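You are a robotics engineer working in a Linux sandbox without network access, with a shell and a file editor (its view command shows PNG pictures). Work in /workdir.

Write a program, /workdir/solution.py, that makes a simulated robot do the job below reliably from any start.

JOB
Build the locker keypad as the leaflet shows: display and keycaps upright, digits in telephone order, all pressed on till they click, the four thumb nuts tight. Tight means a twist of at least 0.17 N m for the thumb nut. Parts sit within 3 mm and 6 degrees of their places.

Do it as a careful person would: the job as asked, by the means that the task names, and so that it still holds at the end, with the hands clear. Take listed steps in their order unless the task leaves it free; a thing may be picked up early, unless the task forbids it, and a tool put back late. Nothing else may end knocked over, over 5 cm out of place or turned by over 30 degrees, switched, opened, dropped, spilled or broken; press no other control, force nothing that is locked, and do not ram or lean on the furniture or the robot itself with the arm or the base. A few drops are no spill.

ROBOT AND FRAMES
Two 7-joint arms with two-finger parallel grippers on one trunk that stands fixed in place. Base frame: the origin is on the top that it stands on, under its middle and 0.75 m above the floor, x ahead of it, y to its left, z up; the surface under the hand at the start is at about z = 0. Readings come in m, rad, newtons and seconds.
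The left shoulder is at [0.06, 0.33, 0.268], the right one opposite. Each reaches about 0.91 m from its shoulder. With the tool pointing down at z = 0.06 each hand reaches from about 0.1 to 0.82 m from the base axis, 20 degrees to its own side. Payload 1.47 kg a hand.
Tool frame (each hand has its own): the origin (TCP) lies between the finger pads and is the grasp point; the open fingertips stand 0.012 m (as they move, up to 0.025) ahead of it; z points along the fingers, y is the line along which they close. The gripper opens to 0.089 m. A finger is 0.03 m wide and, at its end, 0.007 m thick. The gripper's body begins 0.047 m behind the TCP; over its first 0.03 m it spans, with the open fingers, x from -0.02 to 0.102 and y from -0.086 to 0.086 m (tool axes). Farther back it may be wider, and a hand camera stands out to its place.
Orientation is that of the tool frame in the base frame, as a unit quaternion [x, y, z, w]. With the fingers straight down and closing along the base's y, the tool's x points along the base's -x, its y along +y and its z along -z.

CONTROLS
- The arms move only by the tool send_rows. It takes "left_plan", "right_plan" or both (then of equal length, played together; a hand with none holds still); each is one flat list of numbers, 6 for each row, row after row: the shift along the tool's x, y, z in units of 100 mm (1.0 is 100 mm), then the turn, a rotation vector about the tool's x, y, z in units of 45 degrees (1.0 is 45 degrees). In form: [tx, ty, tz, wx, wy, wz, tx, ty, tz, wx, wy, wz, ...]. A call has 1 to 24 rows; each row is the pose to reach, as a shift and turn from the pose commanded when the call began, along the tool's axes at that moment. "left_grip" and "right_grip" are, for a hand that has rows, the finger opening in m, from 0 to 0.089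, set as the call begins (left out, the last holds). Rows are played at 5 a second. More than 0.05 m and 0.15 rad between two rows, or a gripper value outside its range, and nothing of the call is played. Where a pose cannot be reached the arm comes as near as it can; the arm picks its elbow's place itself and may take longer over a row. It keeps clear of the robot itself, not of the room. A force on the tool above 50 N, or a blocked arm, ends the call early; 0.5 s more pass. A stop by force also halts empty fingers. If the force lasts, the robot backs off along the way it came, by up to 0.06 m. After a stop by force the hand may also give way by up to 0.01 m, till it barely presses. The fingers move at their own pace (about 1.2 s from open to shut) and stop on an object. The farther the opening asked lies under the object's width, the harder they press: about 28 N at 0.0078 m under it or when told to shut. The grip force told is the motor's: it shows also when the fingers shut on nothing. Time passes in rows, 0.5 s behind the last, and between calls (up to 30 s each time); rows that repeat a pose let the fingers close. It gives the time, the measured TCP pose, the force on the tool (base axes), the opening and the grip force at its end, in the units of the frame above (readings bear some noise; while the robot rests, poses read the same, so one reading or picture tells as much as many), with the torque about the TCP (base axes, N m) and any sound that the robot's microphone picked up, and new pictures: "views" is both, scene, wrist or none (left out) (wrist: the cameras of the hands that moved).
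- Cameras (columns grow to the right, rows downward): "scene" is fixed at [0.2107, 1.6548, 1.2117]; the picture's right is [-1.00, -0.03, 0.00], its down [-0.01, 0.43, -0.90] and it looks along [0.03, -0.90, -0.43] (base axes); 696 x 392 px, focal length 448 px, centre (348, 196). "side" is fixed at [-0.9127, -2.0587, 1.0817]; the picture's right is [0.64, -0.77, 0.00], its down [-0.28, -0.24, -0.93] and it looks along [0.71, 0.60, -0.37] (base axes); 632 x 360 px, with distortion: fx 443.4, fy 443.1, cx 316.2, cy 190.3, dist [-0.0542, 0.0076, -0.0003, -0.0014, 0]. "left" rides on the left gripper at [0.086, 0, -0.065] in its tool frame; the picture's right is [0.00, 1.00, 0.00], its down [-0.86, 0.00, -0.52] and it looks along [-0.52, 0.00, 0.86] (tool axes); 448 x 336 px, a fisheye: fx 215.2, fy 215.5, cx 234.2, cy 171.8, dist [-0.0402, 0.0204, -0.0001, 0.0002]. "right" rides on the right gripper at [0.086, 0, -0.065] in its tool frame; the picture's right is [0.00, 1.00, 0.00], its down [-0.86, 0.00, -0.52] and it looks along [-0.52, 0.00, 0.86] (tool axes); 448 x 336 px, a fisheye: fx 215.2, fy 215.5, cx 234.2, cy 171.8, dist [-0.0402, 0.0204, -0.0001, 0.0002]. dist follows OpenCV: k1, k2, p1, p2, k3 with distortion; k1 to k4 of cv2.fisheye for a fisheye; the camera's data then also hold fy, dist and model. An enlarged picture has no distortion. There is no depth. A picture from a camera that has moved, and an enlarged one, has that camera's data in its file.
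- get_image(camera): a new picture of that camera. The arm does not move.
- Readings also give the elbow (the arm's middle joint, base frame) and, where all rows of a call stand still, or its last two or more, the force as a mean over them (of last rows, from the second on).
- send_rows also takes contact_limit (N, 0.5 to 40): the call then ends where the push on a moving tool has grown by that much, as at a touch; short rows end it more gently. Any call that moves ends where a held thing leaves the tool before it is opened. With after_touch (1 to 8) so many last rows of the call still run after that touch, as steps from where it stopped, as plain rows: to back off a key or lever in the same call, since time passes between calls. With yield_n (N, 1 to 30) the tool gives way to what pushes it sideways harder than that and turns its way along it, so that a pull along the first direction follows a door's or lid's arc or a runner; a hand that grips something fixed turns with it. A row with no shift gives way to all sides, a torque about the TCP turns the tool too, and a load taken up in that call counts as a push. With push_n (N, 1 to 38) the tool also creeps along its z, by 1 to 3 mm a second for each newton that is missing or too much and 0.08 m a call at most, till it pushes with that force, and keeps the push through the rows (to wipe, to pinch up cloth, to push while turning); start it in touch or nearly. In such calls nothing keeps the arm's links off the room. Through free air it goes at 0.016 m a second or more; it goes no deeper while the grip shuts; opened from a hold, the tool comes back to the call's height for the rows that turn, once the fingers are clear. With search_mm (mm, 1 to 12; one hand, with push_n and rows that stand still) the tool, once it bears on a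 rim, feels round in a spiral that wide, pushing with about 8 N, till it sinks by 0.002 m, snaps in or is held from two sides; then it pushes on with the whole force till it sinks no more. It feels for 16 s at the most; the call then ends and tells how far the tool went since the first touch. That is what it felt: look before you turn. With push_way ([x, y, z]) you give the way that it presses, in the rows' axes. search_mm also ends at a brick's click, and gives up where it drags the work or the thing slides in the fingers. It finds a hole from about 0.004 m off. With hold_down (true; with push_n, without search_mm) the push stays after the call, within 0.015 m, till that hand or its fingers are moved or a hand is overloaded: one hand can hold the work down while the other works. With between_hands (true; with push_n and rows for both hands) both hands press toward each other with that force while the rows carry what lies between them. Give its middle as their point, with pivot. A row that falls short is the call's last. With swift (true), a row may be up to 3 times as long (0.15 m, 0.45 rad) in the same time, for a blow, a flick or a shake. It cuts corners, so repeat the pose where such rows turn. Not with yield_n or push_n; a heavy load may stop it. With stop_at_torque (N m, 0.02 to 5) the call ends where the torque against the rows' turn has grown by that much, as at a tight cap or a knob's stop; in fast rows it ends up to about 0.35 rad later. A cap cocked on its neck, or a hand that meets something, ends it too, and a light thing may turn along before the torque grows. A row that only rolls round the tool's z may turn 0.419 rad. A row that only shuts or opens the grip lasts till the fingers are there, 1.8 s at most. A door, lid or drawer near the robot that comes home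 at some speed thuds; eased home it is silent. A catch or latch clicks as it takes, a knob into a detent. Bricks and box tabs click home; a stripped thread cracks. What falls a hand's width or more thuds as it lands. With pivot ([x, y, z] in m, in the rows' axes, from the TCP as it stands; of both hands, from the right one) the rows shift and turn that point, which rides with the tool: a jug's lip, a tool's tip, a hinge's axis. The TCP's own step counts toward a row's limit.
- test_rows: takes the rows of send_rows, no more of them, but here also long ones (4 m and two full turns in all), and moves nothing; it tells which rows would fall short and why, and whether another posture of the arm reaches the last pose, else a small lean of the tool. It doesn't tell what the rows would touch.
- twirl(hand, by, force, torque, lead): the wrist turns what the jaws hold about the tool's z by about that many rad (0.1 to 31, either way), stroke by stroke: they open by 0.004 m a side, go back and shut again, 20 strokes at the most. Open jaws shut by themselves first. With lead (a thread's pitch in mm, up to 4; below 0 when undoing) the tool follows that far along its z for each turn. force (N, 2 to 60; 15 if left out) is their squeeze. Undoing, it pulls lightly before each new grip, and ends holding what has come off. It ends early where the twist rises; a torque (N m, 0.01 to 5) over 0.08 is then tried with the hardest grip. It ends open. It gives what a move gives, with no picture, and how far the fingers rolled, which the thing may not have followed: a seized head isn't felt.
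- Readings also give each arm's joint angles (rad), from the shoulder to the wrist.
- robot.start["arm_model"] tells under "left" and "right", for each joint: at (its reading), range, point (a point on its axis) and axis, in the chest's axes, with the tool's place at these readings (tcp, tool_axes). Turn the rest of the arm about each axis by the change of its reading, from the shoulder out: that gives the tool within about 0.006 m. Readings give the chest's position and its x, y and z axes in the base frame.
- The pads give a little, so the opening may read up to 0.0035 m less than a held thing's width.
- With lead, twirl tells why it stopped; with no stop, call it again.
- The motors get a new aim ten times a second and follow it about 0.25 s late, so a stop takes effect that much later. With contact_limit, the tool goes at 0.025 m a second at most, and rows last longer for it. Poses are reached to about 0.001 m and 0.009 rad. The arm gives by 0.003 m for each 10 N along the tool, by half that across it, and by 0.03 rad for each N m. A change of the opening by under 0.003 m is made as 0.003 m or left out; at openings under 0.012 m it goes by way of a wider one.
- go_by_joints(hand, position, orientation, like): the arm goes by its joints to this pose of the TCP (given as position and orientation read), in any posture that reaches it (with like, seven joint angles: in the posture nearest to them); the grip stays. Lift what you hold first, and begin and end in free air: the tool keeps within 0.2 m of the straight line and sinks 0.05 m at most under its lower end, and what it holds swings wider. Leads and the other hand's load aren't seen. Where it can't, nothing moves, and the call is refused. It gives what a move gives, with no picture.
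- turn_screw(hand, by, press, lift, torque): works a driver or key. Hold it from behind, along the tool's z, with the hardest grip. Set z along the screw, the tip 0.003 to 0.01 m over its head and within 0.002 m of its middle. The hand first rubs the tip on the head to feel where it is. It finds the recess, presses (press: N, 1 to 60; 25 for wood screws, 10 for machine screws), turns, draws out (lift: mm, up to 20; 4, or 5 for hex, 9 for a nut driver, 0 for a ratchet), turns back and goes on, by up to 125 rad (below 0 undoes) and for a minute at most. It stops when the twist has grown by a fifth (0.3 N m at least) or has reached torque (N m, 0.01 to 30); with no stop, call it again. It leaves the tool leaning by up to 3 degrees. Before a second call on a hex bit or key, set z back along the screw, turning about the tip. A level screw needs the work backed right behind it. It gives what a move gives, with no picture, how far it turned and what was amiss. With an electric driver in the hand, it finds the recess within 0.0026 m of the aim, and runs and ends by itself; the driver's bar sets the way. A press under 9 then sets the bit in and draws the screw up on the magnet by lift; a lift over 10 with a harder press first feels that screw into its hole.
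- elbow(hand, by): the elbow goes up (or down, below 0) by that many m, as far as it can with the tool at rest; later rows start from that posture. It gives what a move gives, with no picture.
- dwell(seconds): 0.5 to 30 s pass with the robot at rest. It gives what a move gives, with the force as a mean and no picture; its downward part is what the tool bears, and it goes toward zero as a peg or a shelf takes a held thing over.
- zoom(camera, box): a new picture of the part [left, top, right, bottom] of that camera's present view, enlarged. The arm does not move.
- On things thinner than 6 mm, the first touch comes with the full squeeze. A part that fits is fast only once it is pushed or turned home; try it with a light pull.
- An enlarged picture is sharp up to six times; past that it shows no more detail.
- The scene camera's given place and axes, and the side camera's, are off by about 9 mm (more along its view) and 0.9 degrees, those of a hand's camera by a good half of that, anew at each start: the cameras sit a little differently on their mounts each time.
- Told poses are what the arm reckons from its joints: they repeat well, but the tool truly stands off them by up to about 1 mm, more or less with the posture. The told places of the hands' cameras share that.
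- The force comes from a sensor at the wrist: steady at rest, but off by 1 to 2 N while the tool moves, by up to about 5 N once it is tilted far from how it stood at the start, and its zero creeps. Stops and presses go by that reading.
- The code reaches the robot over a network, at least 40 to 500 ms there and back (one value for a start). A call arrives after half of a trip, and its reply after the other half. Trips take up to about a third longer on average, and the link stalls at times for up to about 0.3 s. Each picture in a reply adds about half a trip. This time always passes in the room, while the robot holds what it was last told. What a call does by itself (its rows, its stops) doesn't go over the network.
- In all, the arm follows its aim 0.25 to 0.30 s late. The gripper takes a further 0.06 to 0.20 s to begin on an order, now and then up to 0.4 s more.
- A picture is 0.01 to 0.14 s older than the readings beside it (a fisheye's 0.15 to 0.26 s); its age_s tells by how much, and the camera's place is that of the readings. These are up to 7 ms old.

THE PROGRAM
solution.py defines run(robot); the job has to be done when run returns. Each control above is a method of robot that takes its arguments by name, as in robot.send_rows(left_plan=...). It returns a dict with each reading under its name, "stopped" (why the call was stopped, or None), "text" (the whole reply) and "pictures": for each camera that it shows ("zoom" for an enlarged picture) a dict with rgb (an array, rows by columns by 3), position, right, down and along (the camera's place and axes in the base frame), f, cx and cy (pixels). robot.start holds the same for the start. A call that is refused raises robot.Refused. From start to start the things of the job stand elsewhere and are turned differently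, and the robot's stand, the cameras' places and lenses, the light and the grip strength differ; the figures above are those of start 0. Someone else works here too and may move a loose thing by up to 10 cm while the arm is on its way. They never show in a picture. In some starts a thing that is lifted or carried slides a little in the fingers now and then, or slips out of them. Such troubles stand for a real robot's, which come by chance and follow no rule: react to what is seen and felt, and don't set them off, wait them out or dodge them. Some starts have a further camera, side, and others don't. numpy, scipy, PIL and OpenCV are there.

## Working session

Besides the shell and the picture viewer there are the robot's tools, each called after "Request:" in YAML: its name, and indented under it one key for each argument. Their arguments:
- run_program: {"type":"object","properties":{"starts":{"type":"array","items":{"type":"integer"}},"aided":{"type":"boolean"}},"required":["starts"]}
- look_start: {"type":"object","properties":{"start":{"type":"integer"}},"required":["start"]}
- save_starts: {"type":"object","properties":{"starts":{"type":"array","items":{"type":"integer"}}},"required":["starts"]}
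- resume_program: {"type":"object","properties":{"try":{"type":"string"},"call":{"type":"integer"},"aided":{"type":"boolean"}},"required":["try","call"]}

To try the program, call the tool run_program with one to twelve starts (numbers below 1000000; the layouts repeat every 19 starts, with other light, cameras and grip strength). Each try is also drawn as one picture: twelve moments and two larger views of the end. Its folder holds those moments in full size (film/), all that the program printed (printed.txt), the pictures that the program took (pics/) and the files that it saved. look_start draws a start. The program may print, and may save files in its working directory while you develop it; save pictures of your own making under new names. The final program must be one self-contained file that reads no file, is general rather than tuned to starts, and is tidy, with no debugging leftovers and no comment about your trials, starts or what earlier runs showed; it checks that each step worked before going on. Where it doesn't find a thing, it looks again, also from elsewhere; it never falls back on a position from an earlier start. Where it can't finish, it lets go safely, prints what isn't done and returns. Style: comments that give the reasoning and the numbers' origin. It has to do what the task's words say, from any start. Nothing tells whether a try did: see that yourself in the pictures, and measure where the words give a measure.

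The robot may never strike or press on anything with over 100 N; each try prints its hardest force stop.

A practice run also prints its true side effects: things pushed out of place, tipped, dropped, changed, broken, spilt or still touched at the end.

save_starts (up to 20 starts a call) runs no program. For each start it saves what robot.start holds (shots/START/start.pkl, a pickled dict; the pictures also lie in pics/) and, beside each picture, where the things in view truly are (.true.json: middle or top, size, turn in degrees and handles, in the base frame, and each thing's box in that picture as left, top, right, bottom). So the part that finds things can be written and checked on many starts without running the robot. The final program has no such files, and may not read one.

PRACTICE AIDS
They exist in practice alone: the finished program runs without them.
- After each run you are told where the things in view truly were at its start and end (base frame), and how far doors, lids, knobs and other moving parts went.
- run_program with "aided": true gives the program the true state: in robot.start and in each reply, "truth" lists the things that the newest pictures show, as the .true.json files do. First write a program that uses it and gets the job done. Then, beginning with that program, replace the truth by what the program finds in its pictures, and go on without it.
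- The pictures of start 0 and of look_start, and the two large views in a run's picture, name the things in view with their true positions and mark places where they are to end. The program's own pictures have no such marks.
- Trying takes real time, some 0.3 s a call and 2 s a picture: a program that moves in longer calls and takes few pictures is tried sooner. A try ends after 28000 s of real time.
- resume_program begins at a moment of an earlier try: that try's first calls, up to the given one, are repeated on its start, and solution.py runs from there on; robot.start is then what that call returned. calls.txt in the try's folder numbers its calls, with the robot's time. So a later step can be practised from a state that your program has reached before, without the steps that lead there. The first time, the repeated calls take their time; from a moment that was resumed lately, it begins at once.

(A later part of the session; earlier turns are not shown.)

```bash
cd /workdir && ls && wc -l src/*.py && cat lg.sh && ls runs | tail -30
```

```text
calL7.pkl
calR7.pkl
e1.py
e2.py
e3.py
e4.py
e5.py
exp.py
exp2.py
exp3.py
expdrop.py
g1.py
g2.py
g3.py
g4.py
g5.py
glyph_avg.pkl
glyph_poses.pkl
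glyphs.pkl
lg.sh
lib.py
lib0.py
m.png
m1.png
m2.png
mk.sh
mont.py
nutsets.py
old
pics
runs
shots
solution.py
src
start0
sub.py
t1.py
t10.py
t11.py
t12.py
t13.py
t14.py
t15.py
t16.py
t17.py
t18.py
t19.py
t2.py
t20.py
t21.py
t22.py
t23.py
t24.py
t25.py
t26.py
t27.py
t28.py
t3.py
t30.py
t31.py
t32.py
t33.py
t34.py
t35.py
t36.py
t37.py
t38.py
t39.py
t4.py
t40.py
t41.py
t42.py
t5.py
t6.py
t7.py
t8.py
t9.py
tr.py
tr2.py
undef.py
v
vis.py
zo.py
   147 src/a_base.py
   179 src/b_parts.py
   193 src/c_vision.py
   126 src/c_wprints.py
   202 src/d_arm.py
   168 src/d_map.py
   314 src/e_bench.py
   273 src/f_handling.py
   305 src/g_job.py
    16 src/x_data.py
    64 src/x_dbg.py
  1987 total
#!/bin/bash
# lg.sh run pattern [from_call [to_call]]
sed 's/np.float64//g' runs/$1/log.txt | grep '^\[' | awk -v a=${3:-0} -v b=${4:-99999} '{n=substr($1,2)+0; if(n>=a&&n<=b) print}' | grep -E "$2" | awk '{k=$0; sub(/^\[[^]]*\]/,"",k); if(k!=p) print; p=k}' | sed -E 's/^\[([0-9]+) ([0-9]+) [0-9]+\]/[\1]/' | cut -c1-${W:-150}
034_start52
034_start54
034_start8
034_start9
035_start50
036_start1
037_start57
037_start60
037_start62
037_start63
037_start64
037_start65
037_start66
037_start67
037_start68
037_start70
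037_start74
037_start75
038_start76
038_start79
038_start81
038_start82
038_start83
038_start84
038_start85
038_start86
038_start87
038_start89
038_start93
038_start94
```

```bash
cd /workdir && cat src/g_job.py
```

```text
# ---------------------------------------------------------------- fitting the parts

# Per part: how far above its seat it first meets something if it is off its place, how far above
# it it rests at most once it has slid on (mm), and the force that pushes it home (N). Cap and
# display click at about 12 and 18 N; a nut stands on the thread's start.
Fit = collections.namedtuple("Fit", "entry slid force")
FITS = {BOARD: Fit(14, 2.5, 0), DISPLAY: Fit(9, 3, 22), PLATE: Fit(15, 3, 0), NUT: Fit(12.5, 8, 0), CAP: Fit(7, 2.5, 17)}


class Fitting(Handling):
    """Puts parts on their seats and makes them fast."""

    def install(self, arm, part):
        """Takes a loose part to its seat and lets it go there. While the grip, or the arm, does
        not suit the seat, the part is set down in a better way and taken anew."""
        for _ in range(7):
            views = self.examine(self.use(arm), part)
            self.assign(arm, part)
            self.pick(arm, part, views)
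            if self.insert(arm):
                self.fitted.append(part)
                arm.release(GRIPS[part.shape].release * MM)
                return
            self.set_down(arm)
            arm = part.fitter
        raise Trouble(f"the {part.shape.name} could not be gripped so that it fits")

    def see_seat(self, arm):
        """Measures the seat with the camera of the hand that holds the part near it."""
        part = arm.held
        seat, held = self.seat(part).p, part.shape.placed(arm.pose @ arm.hold)
        below = np.r_[arm.pose.apply(CAMERA.p)[:2], seat[2]]
        views = [arm.look((seat + self.fitted[0].pose.p + 2 * below) / 4, 0.14)]
        if part.shape not in BIG:
            views.append(arm.look((3 * seat + below) / 4, 0.06))
        self.find_keypad(views, held)
        if part.shape in (CAP, DISPLAY):
            # The board and the plate each have a millimetre of play.
            board = self.has(BOARD)
            blockers = held + [solid for other in self.fitted if other is not board for solid in other.solids()]
            pose, share = locate(BOARD, board.pose, views[1:], ON_A_SURFACE * [0.3, 0.3, 0.2, 0.2, 0.2, 0.1], blockers=blockers)
            log('   board', ps(board.pose.inverse() @ pose), round(share, 2))
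            if share > 0.7:
                board.pose = pose

    def aim(self, arm):
        """Holds the part above its seat, a big one a little aside so that the housing shows,
        and measures both the seat and the part in the hand with the same camera."""
        part, big = arm.held, arm.held.shape in BIG
        tool, seat = self.on_seat(part, arm.hold), self.seat(part).p
        aside = unit((seat - tool.apply(CAMERA.p)) * [1, 1, 0]) * 0.05 * big
        self.reach(arm, [Aim(tool.shifted(aside + (0.05 if big else 0.036) * Z), [tool])], f"the {part.shape.name}'s seat")
        self.see_hold(arm)
        self.see_seat(arm)

    def well_held(self, arm):
        """Whether the part can be fitted as it is held. The opening reads a flat-sided part's width
        to 0.3 mm; more means that it sits askew between the pads and would go on turned."""
        shape = arm.held.shape
        askew = shape in (CAP, DISPLAY) and arm.opening > (GRIPS[shape].width + 0.55) * MM
        return not askew and self.price_of_fitting(arm, arm.held, arm.hold) < np.inf

    def insert(self, arm):
        """Brings the held part home; gives False if it is not, or no longer, held fit for that."""
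        part = arm.held
        for _ in range(3):
            if self.well_held(arm):
                self.aim(arm)
            if not self.well_held(arm):
                return False
            slid_on = self.lower(arm)
            if slid_on and self.push_home(arm):
                self.follow(arm)
                part.pose = self.on_seat(part, arm.hold) @ arm.hold
                self.check_grip(arm, part.shape)
                return True
            log('AGAIN')
            arm.play(arm.route([arm.pose.shifted(0.035 * Z)], 0.005))
            if slid_on:  # no click: it sits askew between the pads and bears on one edge
                return False
        raise Trouble(f"the {part.shape.name} would not go home")

    def off_seat(self, arm):
        return (arm.pose @ arm.hold).p - self.seat(arm.held).p

    def slid_on(self, arm):
        """Whether the held part is down on its seat, by the hand's height."""
        log('   rel', ps((self.on_seat(arm.held, arm.hold) @ arm.hold).inverse() @ arm.pose @ arm.hold), arm.read('wrist_force'), arm.snaps)
        return self.off_seat(arm)[2] < FITS[arm.held.shape].slid * MM

    def follow(self, arm):
        """Takes the seat to be where the part has gone in: feeling for it drags the keypad by a few mm."""
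        self.shift_keypad(self.fitted[0].pose.shifted(self.off_seat(arm)))

    def lower(self, arm):
        """Lowers the part onto its seat, and feels round for the seat if it stops short."""
        shape, tool = arm.held.shape, self.on_seat(arm.held, arm.hold)
        entry, arm.snaps = FITS[shape].entry, 0
        arm.move(Pose((*tool.p[:2], arm.pose.p[2]), tool.R), tool.shifted((entry + 10) * MM * Z), stride=0.015)
        arm.settle(tool.shifted((entry + 4) * MM * Z))
        log('   pre', self.slid_on(arm))
        arm.feel(arm.pose.shifted(-(entry + 8) * MM * Z), 5, 1.2 * MM)
        if self.slid_on(arm):
            return True
        arm.play([arm.pose] * 3, push_n=8, search_mm=3)
        if shape is NUT or not self.slid_on(arm):
            self.see_hold(arm)  # it may have slid in the fingers
        if shape is NUT and self.slid_on(arm):
            # No click tells a nut on its stud from one that has come down beside it.
            self.follow(arm)
            self.see_seat(arm)
            log('   beside?', self.off_seat(arm) * 1000)
            return np.linalg.norm(self.off_seat(arm)[:2]) < 2.5 * MM
        return self.slid_on(arm)

    def push_home(self, arm):
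        """Presses a cap or the display down till it clicks. Sent straight down, the arm's springs
        would also push outward with 0.45 of the force, so it is sent that much toward its column."""
        force, way = FITS[arm.held.shape].force, unit(-Z - 0.45 * unit(arm.to_wrist(arm.pose)))
        for push in (force, force + 8) if force else ():
            arm.play([arm.pose] * 8, push_n=push, push_way=[float(v) for v in arm.pose.R.T @ way])
            log('   pushed', self.slid_on(arm))
            if arm.snaps:
                return True
        return not force

    def check_seat(self, part):
        """Measures how the board or the plate lies in the housing."""
        views = self.two_views(part.fitter, part.pose.p, 0.19, 0.28)
        self.find_keypad(views)
        housing = self.fitted[0]
        if part.shape is BOARD:
            housing.pose = fit(HOUSING, housing.pose, views, (4, 2, 1.5), ON_A_SURFACE, blockers=part.solids())[0]
        part.pose, share = locate(part.shape, part.pose, views, ANYHOW * 0.4, blockers=housing.solids())
        distance, angle = gap(part.pose, self.seat(part))
        log('seated', ps(housing.pose.inverse() @ part.pose), round(share, 2)); note(views, part.shape, part.pose, 'seated')
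        if share < 0.5 or distance > 3 * MM or angle > 2 * DEG:
            raise Trouble(f"the {part.shape.name} does not lie in its place")

    @staticmethod
    def roll(nut, yaw, grip, **options):
        """Sets the grip, waits three rows for the fingers, and rolls the hand to a yaw within the
        nut's free swing, by up to 23 degrees a row. Gives the angle rolled and whether it was stopped."""
        arm, middle = nut.fitter, nut.swing.mean()

        def to_go():
            return middle + wrap(lean_and_yaw(arm.pose.R)[1] - middle) - yaw

        angle = to_go()
        count = int(abs(angle) / (23 * DEG)) + 1
        rows = [float(v) for k in range(-2, count + 1) for v in (0, 0, 0, 0, 0, angle * max(k, 0) / count / (45 * DEG))]
        reply = arm.call("send_rows", **{f"{arm.name}_plan": rows, f"{arm.name}_grip": grip}, **options)
        st(arm, reply, 'roll')
        return angle - to_go(), bool(reply["stopped"])

    def straddle(self, nut):
        """Sets the open fingers round a nut on its stud, at the beginning of a swing that the arm can follow."""
        arm = self.use(nut.fitter)
        if np.linalg.norm(arm.pose.p - nut.pose.p) > 0.04:
            self.reach(arm, [Aim(Pose(nut.pose.p + 0.06 * Z, down(nut.swing[1])), grip=0.036)], "a thumb nut")
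            self.find_keypad([arm.look(self.fitted[0].pose.p / 3 + nut.pose.p * 2 / 3, 0.14)])
            arm.settle(Pose(nut.pose.p + 0.045 * Z, down(nut.swing[1])))
            if arm.feel(arm.pose.shifted(-0.025 * Z), 4, 3 * MM)["stopped"]:
                raise Trouble("a finger met something on its way to a thumb nut")
        # The fingertips end 5 mm above the plate, level with the underside of a tight nut's disc.
        place = nut.pose.p + 0.0195 * Z
        arm.settle(Pose(place, down(nut.swing[1])))
        while np.ptp(nut.swing) > 90 * DEG and not arm.reaches([Pose(place, down(yaw)) for yaw in np.linspace(*nut.swing[::-1], 4)]):
            nut.swing[0] += 30 * DEG

    def tighten(self, nut):
        """Runs the nut down in long strokes (some 38 rad for 5 mm of thread), then tightens it
        with the hardest grip to 0.25 N m, half as much again as it needs."""
        self.straddle(nut)
        arm, (low, high) = nut.fitter, nut.swing
        for _ in range(int(70 / (high - low)) + 1):
            angle, stopped = self.roll(nut, low, 0.02, stop_at_torque=0.1)
            nut.turned += angle
            if arm.opening < 0.0215:
                break
            if stopped:
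                self.roll(nut, nut.swing.mean(), 0.034)
                reply = arm.call("twirl", hand=arm.name, by=1.5, force=30, torque=0.25, lead=0.8)
                st(arm, reply, 'twirl'); log('turned', nut.turned)
                if "torque" in str(reply["stopped"]):
                    if nut.turned > 15:
                        return
                    # Tight so soon, it is cocked on the thread: it is turned back for a new start.
                    self.roll(nut, low, 0.034)
                    nut.turned += self.roll(nut, high, 0.017)[0]
            self.roll(nut, high, 0.034)
        self.fitted.remove(nut)
        raise Trouble("a thumb nut does not run down its stud")


# ---------------------------------------------------------------- the job

# The leaflet's steps after the first, which is to lay the housing down.
STEPS = [(BOARD, 1), (DISPLAY, 1), (PLATE, 1), (NUT, 4), (CAP, 12)]
TRIES = 7  # for one part


class Job(Fitting):
    """Works through the leaflet, and begins anew from a fresh look whenever a step fails."""

    def __init__(self, robot):
        super().__init__(robot)
        self.mishaps = (Trouble, robot.Refused, ValueError)  # numpy raises ValueError where a fit has no solution
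        self.stale, self.tried = True, []

    def to_do(self):
        """The steps that are left: (shape, how many)."""
        left = [(shape, count - sum(part.done for part in self.fitted if part.shape is shape)) for shape, count in STEPS]
        return [step for step in left if step[1]]

    def choose(self, shape):
        """The next part and the arm to take it. One that has fallen on a big one is in the way and
        comes first, then those in the open. One that gave trouble comes last, and for a change to the other arm."""
        def tries(part):
            return sum(np.linalg.norm((part.pose.p - place)[:2]) < 0.02 for place in self.tried)

        parts = [part for part in self.loose if part.shape is shape]
        if not parts:
            raise Trouble(f"no loose {shape.name} is to be seen")
        part = min(parts, key=lambda part: (tries(part), -part.floor, abs(part.pose.p[0] - 0.36)))
        near, far = sorted(self.arms, key=lambda arm: np.linalg.norm(part.pose.p - arm.shoulder))
        arm = far if tries(part) % 3 == 2 and far.strain(Pose(part.pose.p, FINGERS_DOWN)) < OUT_OF_REACH else near
        self.tried.append(part.pose.p)
        log('=====', shape.name, arm.name, ps(part.pose))
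        return arm, part

    def advance(self, shape, count):
        """Gets one more of the count parts of this shape done."""
        if self.stale:
            self.recover()
            self.survey()
            if shape not in BIG and sum(part.shape is shape for part in self.loose + self.fitted if not part.done) < count:
                self.rummage(shape)
            log('survey', ps(self.mat), [(p.shape.name[0], (p.pose.p[:2] * 1000).round().tolist()) for p in self.loose + self.fitted[:1]])
            self.stale = False
        if self.fitted[-1].done:
            self.install(*self.choose(shape))
        part = self.fitted[-1]
        if shape is NUT:
            self.tighten(part)
        part.fitter.withdraw()
        if shape in BIG:
            self.check_seat(part)
        part.done = True

    def recover(self):
        """Brings the hands clear and empty, wherever a mishap has left them."""
        if self.fitted and self.fitted[-1].shape in BIG and not self.fitted[-1].done:
            part = self.fitted.pop()
            self.fallen[part.shape] = part.pose
        for arm in self.arms:
            if arm.held:
                arm.grip(0)
            if arm.held and arm.opening < 1.5 * MM:
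                self.fallen[arm.held.shape] = arm.pose @ arm.hold
                arm.release(0.02)
            if arm.pose.p[2] < 0.13:
                if not arm.held:
                    arm.grip(min(arm.opening + 6 * MM, 0.088))
                    arm.withdraw()
                arm.play(arm.route([Pose((*arm.pose.p[:2], 0.15), arm.pose.R)], 0.012))
            arm.raise_elbow()
            if arm.held:
                self.set_down(arm)

    def build(self):
        failures = 0
        while self.to_do() and failures < TRIES:
            try:
                self.advance(*self.to_do()[0])
                failures = 0
                checkpoint(self)
            except self.mishaps as mishap:
                log("TROUBLE", mishap, __import__('traceback').format_exc() if isinstance(mishap, ValueError) else '')
                print(f"Looking anew, as {mishap}.")
                self.stale, failures = True, failures + 1

    def stand_clear(self):
        """Leaves the hands empty and away from the keypad, whatever came before."""
        if self.stale:
            with contextlib.suppress(*self.mishaps):
                self.recover()
        for arm in self.arms:
            with contextlib.suppress(*self.mishaps):
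                if arm.held:
                    arm.feel(Pose((*arm.pose.p[:2], 0), arm.pose.R), 3, 4 * MM)
                    arm.release(arm.opening + 8 * MM)
                    arm.withdraw()
                if self.mat:
                    self.park(arm)


def run(robot):
    job = Job(robot)
    job.build()
    job.stand_clear()
    undone = ", ".join(f"{count} x {shape.name}" for shape, count in job.to_do())
    print(f"Not fitted or not made fast: {undone}." if undone else "The keypad is built.")
```

```bash
cd /workdir && cat src/f_handling.py
```

```text
# ---------------------------------------------------------------- picking up and setting down

Grip = collections.namedtuple("Grip", "centres width depth yaws release")

# Per part: the points that it may be gripped round, its width there, how far the fingertips go
# past that point, the tool's yaws, and the opening that lets it go once it is fitted (all in mm).
# The plate is taken by a flange and the board by its middle switch, with the camera over
# a long side: from there the board leaves the housing in sight.
GRIPS = {BOARD: Grip([(-4, 0, 2)], 16, 0, (90, 270), 27),
         PLATE: Grip([(0, 83.75, 3), (0, -83.75, 3)], 2.5, 0, (0, 180), 16),
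         DISPLAY: Grip([(0, 0, 0)], 40, -1, (90, 270), 44),
         CAP: Grip([(0, 0, 0)], 28, 0.5, range(0, 360, 90), 32),
         NUT: Grip([(0, 0, 0)], 24.4, 4, range(0, 360, 20), 34)}

# The tilts (degrees) from which a part that is let go settles upright, on its side or upside
# down, with a good margin to its tipping angles, and the price of the regrips that follow.
RESTS = {CAP: [(0, 30, 0), (90, 15, 10), (180, 30, 20)],
         NUT: [(0, 20, 0), (90, 12, 10), (180, 25, 20)],
         DISPLAY: [(0, 25, 0)]}


def grip_pose(shape, centre, yaw, pitch, offset, deeper):
    """The tool's pose in the part's frame, pitched about the closing line, with the part an
    offset along the pads and deeper between them than usual (degrees and mm)."""
    grip, R = GRIPS[shape], down(yaw * DEG, pitch * DEG)
    return Pose(MM * np.array(centre) - R @ (offset * MM, 0, tip_length(grip.width * MM) - (grip.depth + deeper) * MM), R)


def square_in_hand(shape, hold):
    """Whether a part that is held like this can be pushed straight onto its seat."""
    if shape in BIG:
        return True
    usual = grip_pose(shape, (0, 0, 0), 0, 0, 0, 0).inverse()
    return -hold.R[2, 2] > np.cos(13 * DEG) and abs(hold.p[0]) < 7.5 * MM and hold.p[2] - usual.p[2] < 4.5 * MM


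def ways_down(shape, hold):
    """How a held part can be left on a flat top: (price, the hand's lean, the part's height when
    it is let go, the drop from there), the best first."""
    corners = np.vstack([np.c_[solid.corners, np.full(8, 1.5 * MM if solid.high[2] > 0 else 6 * MM)]
                         for solid in gripper(GRIPS[shape].width * MM)])
    ways = []
    for lean in np.arange(-75, 46, 5):
        R = down(0, lean * DEG)
        lying = R @ hold.R
        height = shape.depth(lying)
        drop = max(0, (corners[:, 3] - (corners[:, :3] - hold.p) @ R[2]).max() - height)
        for rest, allowed, price in RESTS[shape]:
            off = abs(Pose(R=lying).tilt / DEG - rest)
            if off <= allowed and drop < 5 * MM:
                ways.append((price + 3 * (off / allowed) ** 2 + abs(lean) / 40 + drop / (2 * MM), lean * DEG, height + drop, drop))
    return sorted(ways)


@functools.cache
def price_of_hold(shape, pitch, offset, deeper):
    """The trouble that a grip leaves: none if the part can go straight to its seat."""
    grip = GRIPS[shape]
    hold = grip_pose(shape, grip.centres[0], grip.yaws[0], pitch, offset, deeper).inverse()
    unsure = abs(offset) / 6 + max(-deeper, 0) / 3
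    direct = unsure + abs(pitch) / 10 if square_in_hand(shape, hold) else np.inf
    ways = [] if shape in BIG else ways_down(shape, hold)
    return direct, 7 + unsure / 2 + (ways[0][0] if ways else np.inf)


class Handling(Finding):
    """Gets a loose part into a hand so that it can be fitted, by way of regrips if it lies awkwardly."""

    def seat(self, part, label=None):
        """Where the part belongs; the heights are those of the parts' origins in the finished keypad."""
        housing, board, label = self.fitted[0], self.has(BOARD), label or part.label
        if part.shape in BIG:
            return housing.pose @ Pose((14 if part.shape is BOARD else 28.5) * MM * Z)
        if part.shape is NUT:
            return housing.pose @ Pose(np.r_[label, 38] * MM)
        if part.shape is DISPLAY:
            return board.pose @ Pose((94 * MM, 0, 9 * MM))
        return board.pose @ Pose(np.r_[KEY_PLACES[KEY_ORDER.index(label)], 24.6] * MM)

    def on_seat(self, part, hold):
        """The tool's pose that has the part on its seat. A nut is put on in the middle of the hand's swing."""
        seat = self.seat(part)
        if part.shape is NUT:
            seat = flat(*seat.p, part.swing.mean() + Pose(R=FINGERS_DOWN @ hold.R).yaw)
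        return seat @ hold.inverse()

    def assign(self, arm, part):
        """Settles which arm fits the part: this one, unless the seat is a strain for it. A nut
        gets a bare stud, and the range of yaws that the hand can swing through there."""
        taken = [other.label for other in self.fitted]  # a cap whose sign is among these was misread
        labels = [label for label in (STUD_PLACES if part.shape is NUT else [part.label]) if label and label not in taken]
        options = [(max(fitter.strain(Pose(self.seat(part, label).p, FINGERS_DOWN)), 0.015), fitter is not arm, k, fitter, label)
                   for k, label in enumerate(labels) for fitter in self.arms]
        part.fitter, part.label = min(options)[3:] if options else (arm, None)
        if part.shape is NUT:
            place, solids = self.seat(part).p + 0.02 * Z, self.solids(part)
            yaws = np.arctan2(*(place - part.fitter.shoulder)[1::-1]) + np.arange(20, 341, 10) * DEG
            runs = ndimage.label([clearance([Pose(place + up * Z, down(yaw)) for up in (0, 0.04)], hand_points(36), solids) > 1.5 * MM
                                  for yaw in yaws])[0]
            if not runs.any():
                raise Trouble("there is no room round a stud")
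            part.swing = yaws[runs == np.bincount(runs)[1:].argmax() + 1][[0, -1]]
            log('stud', part.label, part.fitter.name, np.degrees(part.swing))

    def price_of_fitting(self, arm, part, hold):
        """How awkward it is to fit the part held like this; infinite where it cannot be done.
        The fingers' blocks are a little larger than the fingers, so they may overlap a neighbour by 0.7 mm."""
        if part.label is None or arm is not part.fitter or not square_in_hand(part.shape, hold):
            return np.inf
        tool = self.on_seat(part, hold)
        room = clearance([tool, tool.shifted(0.03 * Z)], hand_points(GRIPS[part.shape].release), self.solids(part))
        if room < -0.7 * MM or abs(arm.twist(tool)) > 3.0 or arm.strain(tool) > OUT_OF_REACH:
            return np.inf
        return 2 * max(0.8 - room / MM, 0) + arm.awkwardness(tool) / 5 * (part.shape is not NUT)

    def grips(self, arm, part):
        """All ways to take the part, the best first: (price, what names the hand's orientation, the tool's
        pose, the hold, whether the part is to go straight to its seat). A part that leans may also be
        taken with the closing line nearer to level; the pads then square it."""
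        shape, options = part.shape, []
        small = shape not in BIG
        for centre, yaw in itertools.product(GRIPS[shape].centres, GRIPS[shape].yaws):
            axis = part.pose.R @ down(yaw * DEG)[:, 1]
            for level in (0, 0.5, 1) if abs(axis[2]) > 0.1 else (1,):
                squaring = swing(axis, unit(axis * [1, 1, 1 - level]))
                squared = Pose(part.pose.p, turn(squaring) @ part.pose.R)
                for pitch in range(-180, 180, 10) if small else (0,):
                    tool = squared @ grip_pose(shape, centre, yaw, pitch, 0, 0)
                    if (np.linalg.norm(squaring) > 28 * DEG or abs(axis[2]) > 0.7 or tool.R[2, 2] > -0.3
                            or arm.strain(tool) > OUT_OF_REACH):
                        continue
                    price = np.linalg.norm(squaring) / (8 * DEG) + 2 * (1 + tool.R[2, 2]) + arm.effort(tool) / 5
                    for shifts in itertools.product((0, 3, -3, 6, -6, 11, -11), (0, 3, -3, -5.5)) if small else [(0, 0)]:
                        options += [(price + more, (level, centre, yaw, pitch), squared, shifts, direct)
                                    for more, direct in zip(price_of_hold(shape, pitch, *shifts), (True, False))
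                                    if more < np.inf]
        for price, name, squared, shifts, direct in sorted(options, key=lambda option: option[0]):
            tool = grip_pose(shape, *name[1:], *shifts)
            yield price, name, squared @ tool, tool.inverse(), direct

    def best_grips(self, arm, part):
        """The best few grips that have room round them, each with the hand turned another way:
        (price, the tool's pose, the hold, the opening)."""
        width = round(GRIPS[part.shape].width)
        others = [solid for solid in self.solids(part) if solid.distance(part.pose.p) < 0.35]
        best = {}
        for price, name, tool, hold, direct in self.grips(arm, part):
            prices = sorted(grip[0] for grip in best.values())
            if len(prices) >= 8 and price > prices[2] or prices and price > prices[0] + 30:
                break
            for opening, cramped in ((width + 16, 0), (width + 9, 0.5)):
                to_beat = best.get(name, [np.inf])[0]
                points = hand_points(opening)
                if price + cramped < to_beat and clearance([tool], points, others) > MM:
                    room = clearance([tool @ Pose(-k * 0.012 * Z) for k in range(5)], points, others + part.solids())
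                    total = price + cramped + max(3.5 - room / MM, 0) + (self.price_of_fitting(arm, part, hold) if direct else 0)
                    if room > MM and total < to_beat:
                        best[name] = total, tool, hold, opening * MM
        return sorted(best.values(), key=lambda grip: grip[0])[:8]

    def pick(self, arm, part, views):
        """Takes up a part that has just been examined in these views."""
        shape, grips = part.shape, self.best_grips(arm, part)
        aims = [Aim(tool @ Pose(-0.05 * Z), [tool, tool.shifted(0.055 * Z)], opening) for _, tool, _, opening in grips]
        log('grips', [round(g[0], 1) for g in grips])
        _, tool, hold, _ = grips[self.reach(arm, aims, f"grip the {shape.name}")]
        log('grip', ps(tool), 'lean', round(np.degrees(np.arccos(np.clip(-tool.R[2, 2], -1, 1)))), 'hold', hs(hold), arm.opening, 'strain', round(arm.strain(tool), 3))
        # A last look from right above, as someone may have moved the part meanwhile.
        view = arm.look(part.pose.p, 0.12 if shape in BIG else 0.06)
        freedom = ON_A_SURFACE if shape in BIG else ANYHOW * np.repeat([0.5, 0.02 if shape is NUT else 0.5], 3)
        pose = locate(part.outline, part.pose, views + [view], freedom)[0]
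        still_there = fit(part.outline, pose, [view], (4, 2), ANYHOW * 0.1)[1]
        log('last look', ps(pose), round(still_there, 2)); note([view], part.outline, pose, 'last')
        if still_there < 0.45:
            raise Trouble(f"the {shape.name} is not where it was")
        tool, part.pose = pose @ part.pose.inverse() @ tool, pose
        arm.move(tool @ Pose(-0.022 * Z))
        arm.feel(tool, 4, 4 * MM)
        if gap(arm.pose, tool)[0] > 3 * MM:
            raise Trouble(f"a finger met something on its way to the {shape.name}")
        arm.grip(0)
        log('gripped', arm.opening, (arm.pose.inverse() @ tool).p * 1000)
        self.check_grip(arm, shape)
        # The pads centre the part along the closing line and leave it where it is otherwise.
        arm.held, arm.hold = part, hold.shifted((arm.pose.inverse() @ tool).p * [1, 0, 1])
        self.loose.remove(part)
        arm.move(arm.pose.shifted(0.01 * Z), arm.pose.shifted(0.055 * Z), stride=0.012)
        self.second_opinion(arm, self.see_hold(arm))

    @staticmethod
    def check_grip(arm, shape):
        """The pads give by up to 3.5 mm, and a nut's knurls or a slight skew add to the width."""
        width = GRIPS[shape].width * MM
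        if not max(width - 3.5 * MM, 1.5 * MM) < arm.opening < width + 5 * MM:
            raise Trouble(f"the {shape.name} is not rightly in the fingers")

    def see_hold(self, arm):
        """Measures how the part sits in the fingers now; it can slide along the pads and turn between them."""
        part, expected = arm.held, arm.pose @ arm.hold
        self.check_grip(arm, part.shape)
        view = arm.look(expected.p, 0.13 if part.shape in BIG else 0.06 if part.shape is DISPLAY else 0.032)
        freedom = np.array([3 * MM, MM, 2 * MM, 0.03, 0.04, 0.01] if part.shape in BIG else [5 * MM, MM, 3 * MM, 0.02, 0.2, 0.02])
        pose, share = locate(part.outline, expected, [view], freedom, arm.pose.R)
        if share < 0.65:
            log('   hold?', hs(arm.pose.inverse() @ pose), round(share, 2))
            wider = locate(part.outline, expected, [view], freedom * [2.5, 1, 3, 1.5, 2, 1.5], arm.pose.R, count=300)
            pose, share = wider if wider[1] > share + 0.05 else (pose, share)
        log('hold', hs(arm.hold), '->', hs(arm.pose.inverse() @ pose), round(share, 2)); note([view], part.outline, pose, 'hold')
        if share < 0.5:
            raise Trouble(f"the {part.shape.name} is not rightly in the fingers")
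        arm.hold = arm.pose.inverse() @ pose
        return view

    @staticmethod
    def second_opinion(arm, view):
        """In the fingers a small part is seen from nearer than ever. A print that now reads
        otherwise than before leaves the part without a label, so that it is examined anew."""
        part, pose = arm.held, arm.pose @ arm.hold
        if part.shape is NUT and gap(way_up(pose, [view]), pose)[1] > 90 * DEG:
            log('DOUBT')
            arm.hold = arm.hold @ Pose(R=turn(np.pi * X))
        elif part.label in INK:
            upright, label, correlation = read_print(part.shape, pose, [view])
            log('   in hand', label, round(correlation, 2))
            if correlation > 0.55 and (label != part.label or gap(upright, pose)[1] > 45 * DEG):
                log('DOUBT')
                part.label = None

    def free_spots(self, arms):
        """Places on the mat with room all round, those best that are roomy, near the first arm's
        hand, and at a handy 0.4 m from the arms' columns."""
        spots = self.mat.apply([(x, y, 0.01) for x in np.arange(0.05, 0.32, 0.02) for y in np.arange(-0.41, 0.42, 0.02)])
        room = np.min([solid.distance(spots) for solid in self.solids(floors=False)], 0)
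        prices = np.linalg.norm(spots - arms[0].pose.p, axis=1) - 8 * np.minimum(room, 0.07)
        prices += 3 * np.max([abs(np.linalg.norm((spots - arm.shoulder)[:, :2], axis=1) - 0.4) for arm in arms], 0)
        chosen = []
        for k in np.argsort(prices):
            if room[k] > 0.035 and all(np.linalg.norm(spots[k] - other) > 0.06 for other in chosen):
                chosen.append(spots[k])
        return chosen[:5]

    def places_to_leave(self, arm, opening):
        """The best few of (the tool's pose, the drop from there) for leaving the held part: a big
        one where it came from, a small one on a free spot, as upright as the hand can turn it."""
        part, options = arm.held, []
        if part.shape in BIG:
            return [(part.pose @ arm.hold.inverse(), 0)]
        for (price, lean, height, drop), (rank, spot), yaw in itertools.product(
                ways_down(part.shape, arm.hold), enumerate(self.free_spots([arm, part.fitter])), range(0, 360, 30)):
            R = down(yaw * DEG, lean)
            tool = Pose((*spot[:2], MAT_TOP + height) - R @ arm.hold.p, R)
            if arm.strain(tool) < OUT_OF_REACH:
                options.append((price + rank / 3 + arm.effort(tool) / 5, tool, drop))
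        points, solids = self.load(arm, opening), self.solids(floors=False)
        free = ((tool, drop) for _, tool, drop in sorted(options, key=lambda option: option[0])
                if clearance([tool, tool @ Pose(-0.04 * Z)], points, solids) > 6 * MM)
        return list(itertools.islice(free, 8))

    def set_down(self, arm):
        """Leaves the held part on the mat, feeling for the touch."""
        part, opening = arm.held, (GRIPS[arm.held.shape].width + 12) * MM
        places = self.places_to_leave(arm, opening)
        aims = [Aim(tool.shifted(0.035 * Z), [tool]) for tool, _ in places]
        tool, drop = places[self.reach(arm, aims, f"set the {part.shape.name} down")]
        log('set down', ps(tool), 'lean', round(np.degrees(np.arccos(np.clip(-tool.R[2, 2], -1, 1)))), 'part', ps(tool @ arm.hold), 'drop', drop * 1000)
        if not arm.feel(tool.shifted(5 * MM * Z), 3, 4 * MM)["stopped"]:
            arm.feel(tool.shifted(-MM * Z * (drop == 0)), 2.5, MM)
        part.pose, part.rough, part.floor, part.label = arm.pose @ arm.hold, part.shape not in BIG, 0.0, None
        self.loose.append(part)
        arm.release(opening)
        arm.withdraw()
```

```bash
cd /workdir && cat src/e_bench.py
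```

```text
# ---------------------------------------------------------------- moving among the things

@functools.cache
def hand_points(opening_mm):
    """Points on the hand, each with the room it needs: the fingers' shape is known to
    1 mm, the rest only roughly."""
    solids = gripper(opening_mm * MM)
    skins = [(solid.skin(5 * MM), 0) if solid.high[2] > 0 else (solid.skin(16 * MM), 4 * MM) for solid in solids]
    return np.vstack([np.c_[skin, np.full(len(skin), room)] for skin, room in skins])


def clearance(poses, points, solids):
    """The least room, up to 30 mm, that points (tool frame, as in hand_points) keep from the solids."""
    places = np.vstack([pose.apply(points[:, :3]) for pose in poses])
    room = np.tile(points[:, 3], len(poses))
    low, high = places.min(0) - 0.03, places.max(0) + 0.03
    least = 0.03
    for solid in solids:
        if (solid.bounds[1] > low).all() and (solid.bounds[0] < high).all():
            near = places[:, 2] < solid.bounds[1][2] + 0.03
            least = (solid.distance(places[near]) - room[near]).min(initial=least)
    return least


class Part:
    """A part of the keypad. One that was only seen from afar is rough: its place may be 5 mm off.
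    Its label tells which seat it belongs on: a cap's sign, a nut's stud, another part's name.
    One that has fallen on other things has a floor: it lies that much higher than usual."""

    def __init__(self, shape, pose, rough=False, floor=0.0):
        self.shape, self.pose, self.rough, self.floor = shape, pose, rough, floor
        self.label, self.fitter, self.done = None, None, False
        self.swing, self.turned = None, 0.0  # a nut's free range of yaws, and how far it has been run down

    def solids(self):
        if not self.rough:
            return self.shape.placed(self.pose)
        half = self.shape.solids[0].high[:2] + 5 * MM if self.shape is DISPLAY else (0.018, 0.018)
        return [Box((*half, 0), (-half[0], -half[1], 0.032), flat(*self.pose.p[:2], 0, self.pose.yaw))]

    @property
    def outline(self):
        return printed(self.shape, self.label) if self.label in INK else self.shape


# Where a hand is to go, the poses that it must be able to reach from there, and its opening on the way.
Aim = collections.namedtuple("Aim", "pose then grip", defaults=((), None))


class Motion:
    """What is known to stand on the table, and the ways of the hands among it."""

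    def __init__(self, robot):
        readings = dict(robot.start)
        self.left, self.right = self.arms = [Arm(robot, name, readings) for name in ("left", "right")]
        self.mat = None
        self.loose, self.fitted = [], []  # the first of the fitted is the housing itself
        # The arms' columns, and the camera pole with its foot.
        self.own = [solid.moved(Pose(arm.shoulder * [1, 1, 0])) for arm in self.arms for solid in disc(72, (0, 330))]
        self.own += [block((-50, 50), (-50, 50), (0, 60)), block((-100, 30), (-35, 35), (0, 900))]

    def solids(self, without=None, floors=True):
        fixed = [solid.moved(self.mat) for solid in ROOM + BATTENS + FLOORS * floors] if self.mat else []
        return self.own + fixed + [solid for part in self.loose + self.fitted if part is not without for solid in part.solids()]

    def load(self, arm, opening=None):
        """Points on the hand and on what it holds."""
        points = [hand_points(round((opening or arm.opening) / MM))]
        if arm.held:
            skin = np.vstack([solid.skin(8 * MM) for solid in arm.held.shape.placed(arm.hold)])
            points.append(np.c_[skin, np.zeros(len(skin))])
        return np.vstack(points)

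    @staticmethod
    def home(arm, height):
        """A place well out in front of the arm's column, where the hand can turn freely."""
        return np.array([0.44, 0.28 * arm.side, height])

    def styles(self, arm, goal, height):
        """Ways to the goal at a height: level; back from the wall; turning last; turning first;
        turning out in the open, perhaps after a step away from the table's end."""
        start, end = (Pose((*pose.p[:2], height), pose.R) for pose in (arm.pose, goal))
        inward = [Pose((np.clip(pose.p[0], 0.3, 0.42), *pose.p[1:]), pose.R) for pose in (start, end)]
        in_the_open = [Pose(self.home(arm, height), pose.R) for pose in (start, end)]
        return [[start, *corners, end, goal] for corners in (
            [], inward, [Pose(end.p, start.R)], [Pose(start.p, end.R)],
            in_the_open, [start.shifted(-0.14 * arm.side * Y), *in_the_open])]

    def way(self, arm, aim, roundabout=False):
        """Goals that lead to the aim through free air, each style as low as it clears the things; or None."""
        points, solids = self.load(arm), self.solids()
        need = min(0.012, clearance([arm.pose, aim.pose], points, solids)) - 1.5 * MM
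        height = max(arm.pose.p[2], aim.pose.p[2])
        level, *others = zip(*[self.styles(arm, aim.pose, height + lift) for lift in (0, 0.04, 0.09, 0.15)])
        for style in others if roundabout else ([[aim.pose]], level):
            goals = next((goals for goals in style if clearance(arm.route(goals, 0.015), points, solids) > need), None)
            if goals and arm.reaches([*goals, *aim.then]):
                return goals
        return None

    def go(self, arm, goals, grip=None):
        arm.move(*goals, grip=grip, stride=0.03 if arm.held else 0.04)
        arm.raise_elbow()

    def unwind(self, arm):
        """Takes the hand out into the open and untwists the arm."""
        for R in (arm.pose.R, down(np.pi)):
            aim = Aim(Pose(self.home(arm, 0.22), R))
            goals = self.way(arm, aim) or self.way(arm, aim, roundabout=True)
            if goals:
                self.go(arm, goals)

    def reach(self, arm, aims, purpose):
        """Takes the hand to the first of the aims that it has a way to, and gives that aim's index.
        If there is none, the arm's posture may be to blame, so it is unwound for a second round."""
        for unwound, roundabout in itertools.product((False, True), repeat=2):
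            if aims and unwound and not roundabout:
                log('   unwind')
                self.unwind(arm)
            for index, aim in enumerate(aims):
                goals = self.way(arm, aim, roundabout)
                if goals:
                    if index or roundabout: log('   reach', purpose, index, roundabout, len(goals))
                    self.go(arm, goals, aim.grip)
                    return index
        raise NoWay(f"the {arm.name} arm has no way to {purpose}")

    def park(self, arm):
        """Over its own end of the mat, out of the other arm's way and out of its pictures."""
        goal = Pose(self.mat.apply((0.14, arm.side * 0.46, 0.27)), down(arm.side * 90 * DEG))
        if gap(arm.pose, goal)[0] > 0.03:
            self.reach(arm, [Aim(goal, grip=0.04)], "its resting place")

    def use(self, arm):
        self.park(self.left if arm is self.right else self.right)
        return arm

    def view(self, arm, target, half, distance=0.19, earlier=()):
        """A picture of the target from a new side, 30 degrees or more from the earlier views."""
        options, yaw = [], lean_and_yaw(arm.pose.R)[1]
        for spin, lean, (ahead, aside), far in itertools.product(
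                range(0, 360, 30), (0, -15, 20, 40), ((10, -21), (10, 21), (28, 0), (-6, 0)), (1, 1.3)):
            pose = aimed(target, distance * far, down(yaw + spin * DEG, lean * DEG), ahead * DEG, aside * DEG)
            toward = unit(pose.apply(CAMERA.p) - target)
            if (toward[2] > 0.75 and arm.strain(pose) < OUT_OF_REACH
                    and all(toward @ unit(view.camera.p - target) < 0.866 for view in earlier)):
                options.append((arm.effort(pose) + abs(lean) / 15 + 4 * far - 3 * toward[2], pose))
        points, solids = self.load(arm), self.solids()
        tall = [solid for solid in solids if solid.distance(target) > 5 * MM]
        free = (Aim(pose) for _, pose in sorted(options, key=lambda option: option[0])
                if clearance([pose], points, solids) > 0.012 and not hidden(target, pose.apply(CAMERA.p), tall))
        self.reach(arm, list(itertools.islice(free, 6)), "a good view")
        return arm.look(target, half)

    def two_views(self, arm, target, half, distance=0.19):
        first = self.view(arm, target, half, distance)
        return [first, self.view(arm, target, half, distance, [first])]


# ---------------------------------------------------------------- finding the things

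# The big parts' outlines, and the heights of their origins as they are laid out.
BIG = {PLATE: ((0.3, 0.17), 0.0225), BOARD: ((0.24, 0.136), 0.014), HOUSING: ((0.3, 0.17), MAT_TOP)}


class Finding(Motion):
    """Finds the parts with the hands' cameras."""

    def __init__(self, robot):
        super().__init__(robot)
        self.shifts = itertools.cycle((0, 0.04, -0.04))  # each new survey looks from elsewhere
        self.fallen = {}  # the last known poses of the parts that got away

    def overlook(self, arm, y):
        """Two pictures from 0.45 m above that span the table's depth at this y."""
        self.reach(arm, [Aim(aimed(np.array([0.37, y, 0.01]), distance, down(arm.side * 90 * DEG, -12 * DEG), 12 * DEG, 0), grip=0.04)
                         for distance in (0.45, 0.4)], "a view of the table")
        return [arm.look(np.array([x, y - 0.04 * (arm is self.right), 0.01]), 0.16) for x in (0.25, 0.49)]

    def survey(self):
        """Looks over the whole table and finds all parts anew."""
        shift = next(self.shifts)
        if self.mat is None:
            self.mat = find_mat(self.overlook(self.left, 0.58 + shift) + self.overlook(self.left, 0.34 + shift))
        right, left = ([view for y in stations for view in self.overlook(self.use(arm), self.mat.p[1] + y + shift)]
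                       for arm, stations in ((self.right, (-0.39, -0.1)), (self.left, (0.44, 0.15))))
        if not self.fitted:
            self.calibrate(self.left, PLATE, left)
            self.calibrate(self.right, BOARD, right)
            self.mat = find_mat(left)
        views = left + right
        chart = self.chart(views, [])
        if not self.fitted:
            self.fitted = [self.find(HOUSING, views, chart)]
            self.fitted[0].done = True
        # A part that has fallen on it may hide the keypad; it is checked again before each fitting.
        self.shift_keypad(find_big(self.keypad(), *BIG[HOUSING], views, chart) or self.fitted[0].pose)
        note(views, self.keypad(), self.fitted[0].pose, 'survey')
        self.loose = [self.find(shape, views, self.chart(views, self.fitted)) for shape in (BOARD, PLATE) if not self.has(shape)]
        for place, shapes in self.chart(views, self.loose + self.fitted).blobs():
            near = [view for view in views if view.inside(view.project(place), 15)]
            if near and all(solid.distance(place) > 3 * MM for part in self.loose for solid in part.solids()):
                pose, share, shape = max(((*find_small(shape, place, near), shape) for shape in shapes), key=lambda f: f[1])
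                if share > (0.5 if shape is DISPLAY else 0.3):
                    self.loose.append(Part(shape, flat(*(pose.p if shape is DISPLAY else place)[:2], 0.016, pose.yaw), True))

    def chart(self, views, parts):
        """A map that leaves out the fixed things and these parts."""
        hiding = [solid.moved(self.mat) for solid in ROOM + BATTENS] + self.own
        return Map(views, self.mat, hiding + [solid for part in parts for solid in part.solids()])

    def find(self, shape, views, chart):
        pose = find_big(shape, *BIG[shape], views, chart, self.fallen.get(shape))
        if pose is None:
            raise Trouble(f"the {shape.name} was not found")
        return Part(shape, pose)

    def calibrate(self, arm, shape, views):
        """Calibrates the arm's camera on a big part, with five views from round about it."""
        (length, _), height = BIG[shape]
        pose = self.find(shape, views, self.chart(views, [])).pose
        self.use(arm)
        round_about = []
        for yaw, slant in ((30, 30), (90, 0), (150, 15), (215, 25), (270, 30)):
            goals = self.way(arm, Aim(aimed(pose.p, 0.28, down(arm.side * yaw * DEG, (slant - 12) * DEG), 12 * DEG, 0)))
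            if goals:
                self.go(arm, goals)
                round_about.append(arm.look(pose.p, 0.56 * length))
        calibrate(arm, shape, pose, height, round_about, views)

    def has(self, shape):
        return next((part for part in self.fitted if part.shape is shape), None)

    def keypad(self):
        """The housing with all that is fitted to it as one shape; the small parts only hide edges."""
        edges, lines, solids = [], [], []
        for part in self.fitted:
            pose = self.fitted[0].pose.inverse() @ part.pose
            solids += part.shape.placed(pose)
            if part.shape in BIG:
                points = np.c_[pose.apply(part.shape.points[:, :3]), part.shape.points[:, 3:] @ pose.R.T]
                edges.append(points[~part.shape.thin])
                lines.append(points[part.shape.thin])
        return Shape("keypad", edges, solids, lines)

    def shift_keypad(self, pose):
        """Takes the keypad to lie there. Its outline is the same after a half turn, which it cannot have made."""
        last = self.fitted[0].pose
        shift = flat(*pose.p[:2], MAT_TOP, last.yaw + wrap(2 * (pose.yaw - last.yaw)) / 2) @ last.inverse()
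        for part in self.fitted:
            part.pose = shift @ part.pose

    def find_keypad(self, views, blockers=()):
        """Finds the keypad where it was last seen, give or take the few mm that a push drags it."""
        pose, share = locate(self.keypad(), self.fitted[0].pose, views, ON_A_SURFACE * [1, 1, 0.4, 0.25, 0.25, 0.4], blockers=blockers)
        log('keypad', ps(pose), round(share, 2)); note(views, self.keypad(), pose, 'keypad')
        if share < 0.5:
            raise Trouble("the keypad is not where it was")
        self.shift_keypad(pose)

    def rummage(self, shape):
        """Looks for a small part that has fallen on a big one, which the survey's map leaves out.
        The tops that it may lie on are 22 (the loose plate) to 58 mm (the caps) above the table."""
        best, most = None, 0.55
        for big, half in itertools.product([part for part in self.fitted[:1] + self.loose if part.shape in BIG], (-0.075, 0.075)):
            middle = flat(*big.pose.apply(half * X)[:2], 0.04, big.pose.yaw)
            views = self.two_views(self.use(self.left if middle.p[1] > 0 else self.right), middle.p, 0.11, 0.22)
            for x, y, floor in itertools.product(*[np.linspace(-0.068, 0.068, 9)] * 2, (0.02, 0.044)):
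                pose, share = find_small(shape, middle.apply((x, y, 0)), views, floor)
                if share > most and all(gap(pose, part.pose)[0] > 8 * MM for part in self.fitted if part.shape is shape):
                    best, most = pose, share
            log('rummage', best and ps(best), most); note(views, shape, best or middle, 'search')
        if best:
            self.loose.append(Part(shape, best, floor=best.p[2] - 0.02))

    def examine(self, arm, part):
        """Looks at a part from two sides or more, to know just how it lies and what it is."""
        shape, place, label = part.shape, part.pose.p, None
        if shape in BIG:
            views = self.two_views(arm, place, 0.17, 0.26)
            pose, share = locate(shape, part.pose, views, ANYHOW * [1, 1, 0.4, 0.2, 0.2, 0.4])
            log('big', ps(pose), round(share, 2)); note(views, shape, pose, 'big')
            if share < 0.6:
                raise Trouble(f"the {shape.name} is not where it was")
            part.pose, part.label = pose, shape.name
            return views
        views = self.two_views(arm, place, 0.075)
        while True:
            pose, share = find_small(shape, place, views, part.floor)
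            log('examine', shape.name, ps(pose), round(share, 2), len(views))
            found = share > 0.45
            if found:
                pose, label = (levelled(way_up(pose, views)), None) if shape is NUT else recognise(shape, pose, views)
            # A print that faces sideways may take four views to be seen.
            if label or found and shape is NUT or len(views) > 2 + found:
                break
            try:
                views.append(self.view(arm, place, 0.075, earlier=views))
            except NoWay:
                break
        if not found:
            note(views, shape, pose, 'missed')
            raise Trouble(f"the {shape.name} is not where it was")
        part.pose, part.label, part.rough = pose, label, False
        note(views, part.outline, pose, 'examine')
        # The neighbours' exact places tell how much room the fingers have.
        for other in self.loose:
            if other.rough and all(view.inside(view.project(other.pose.p), 50) for view in views[:2]):
                pose, share = find_small(other.shape, other.pose.p, views)
                if share > 0.5:
                    other.pose, other.rough = pose, False
        return views
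```

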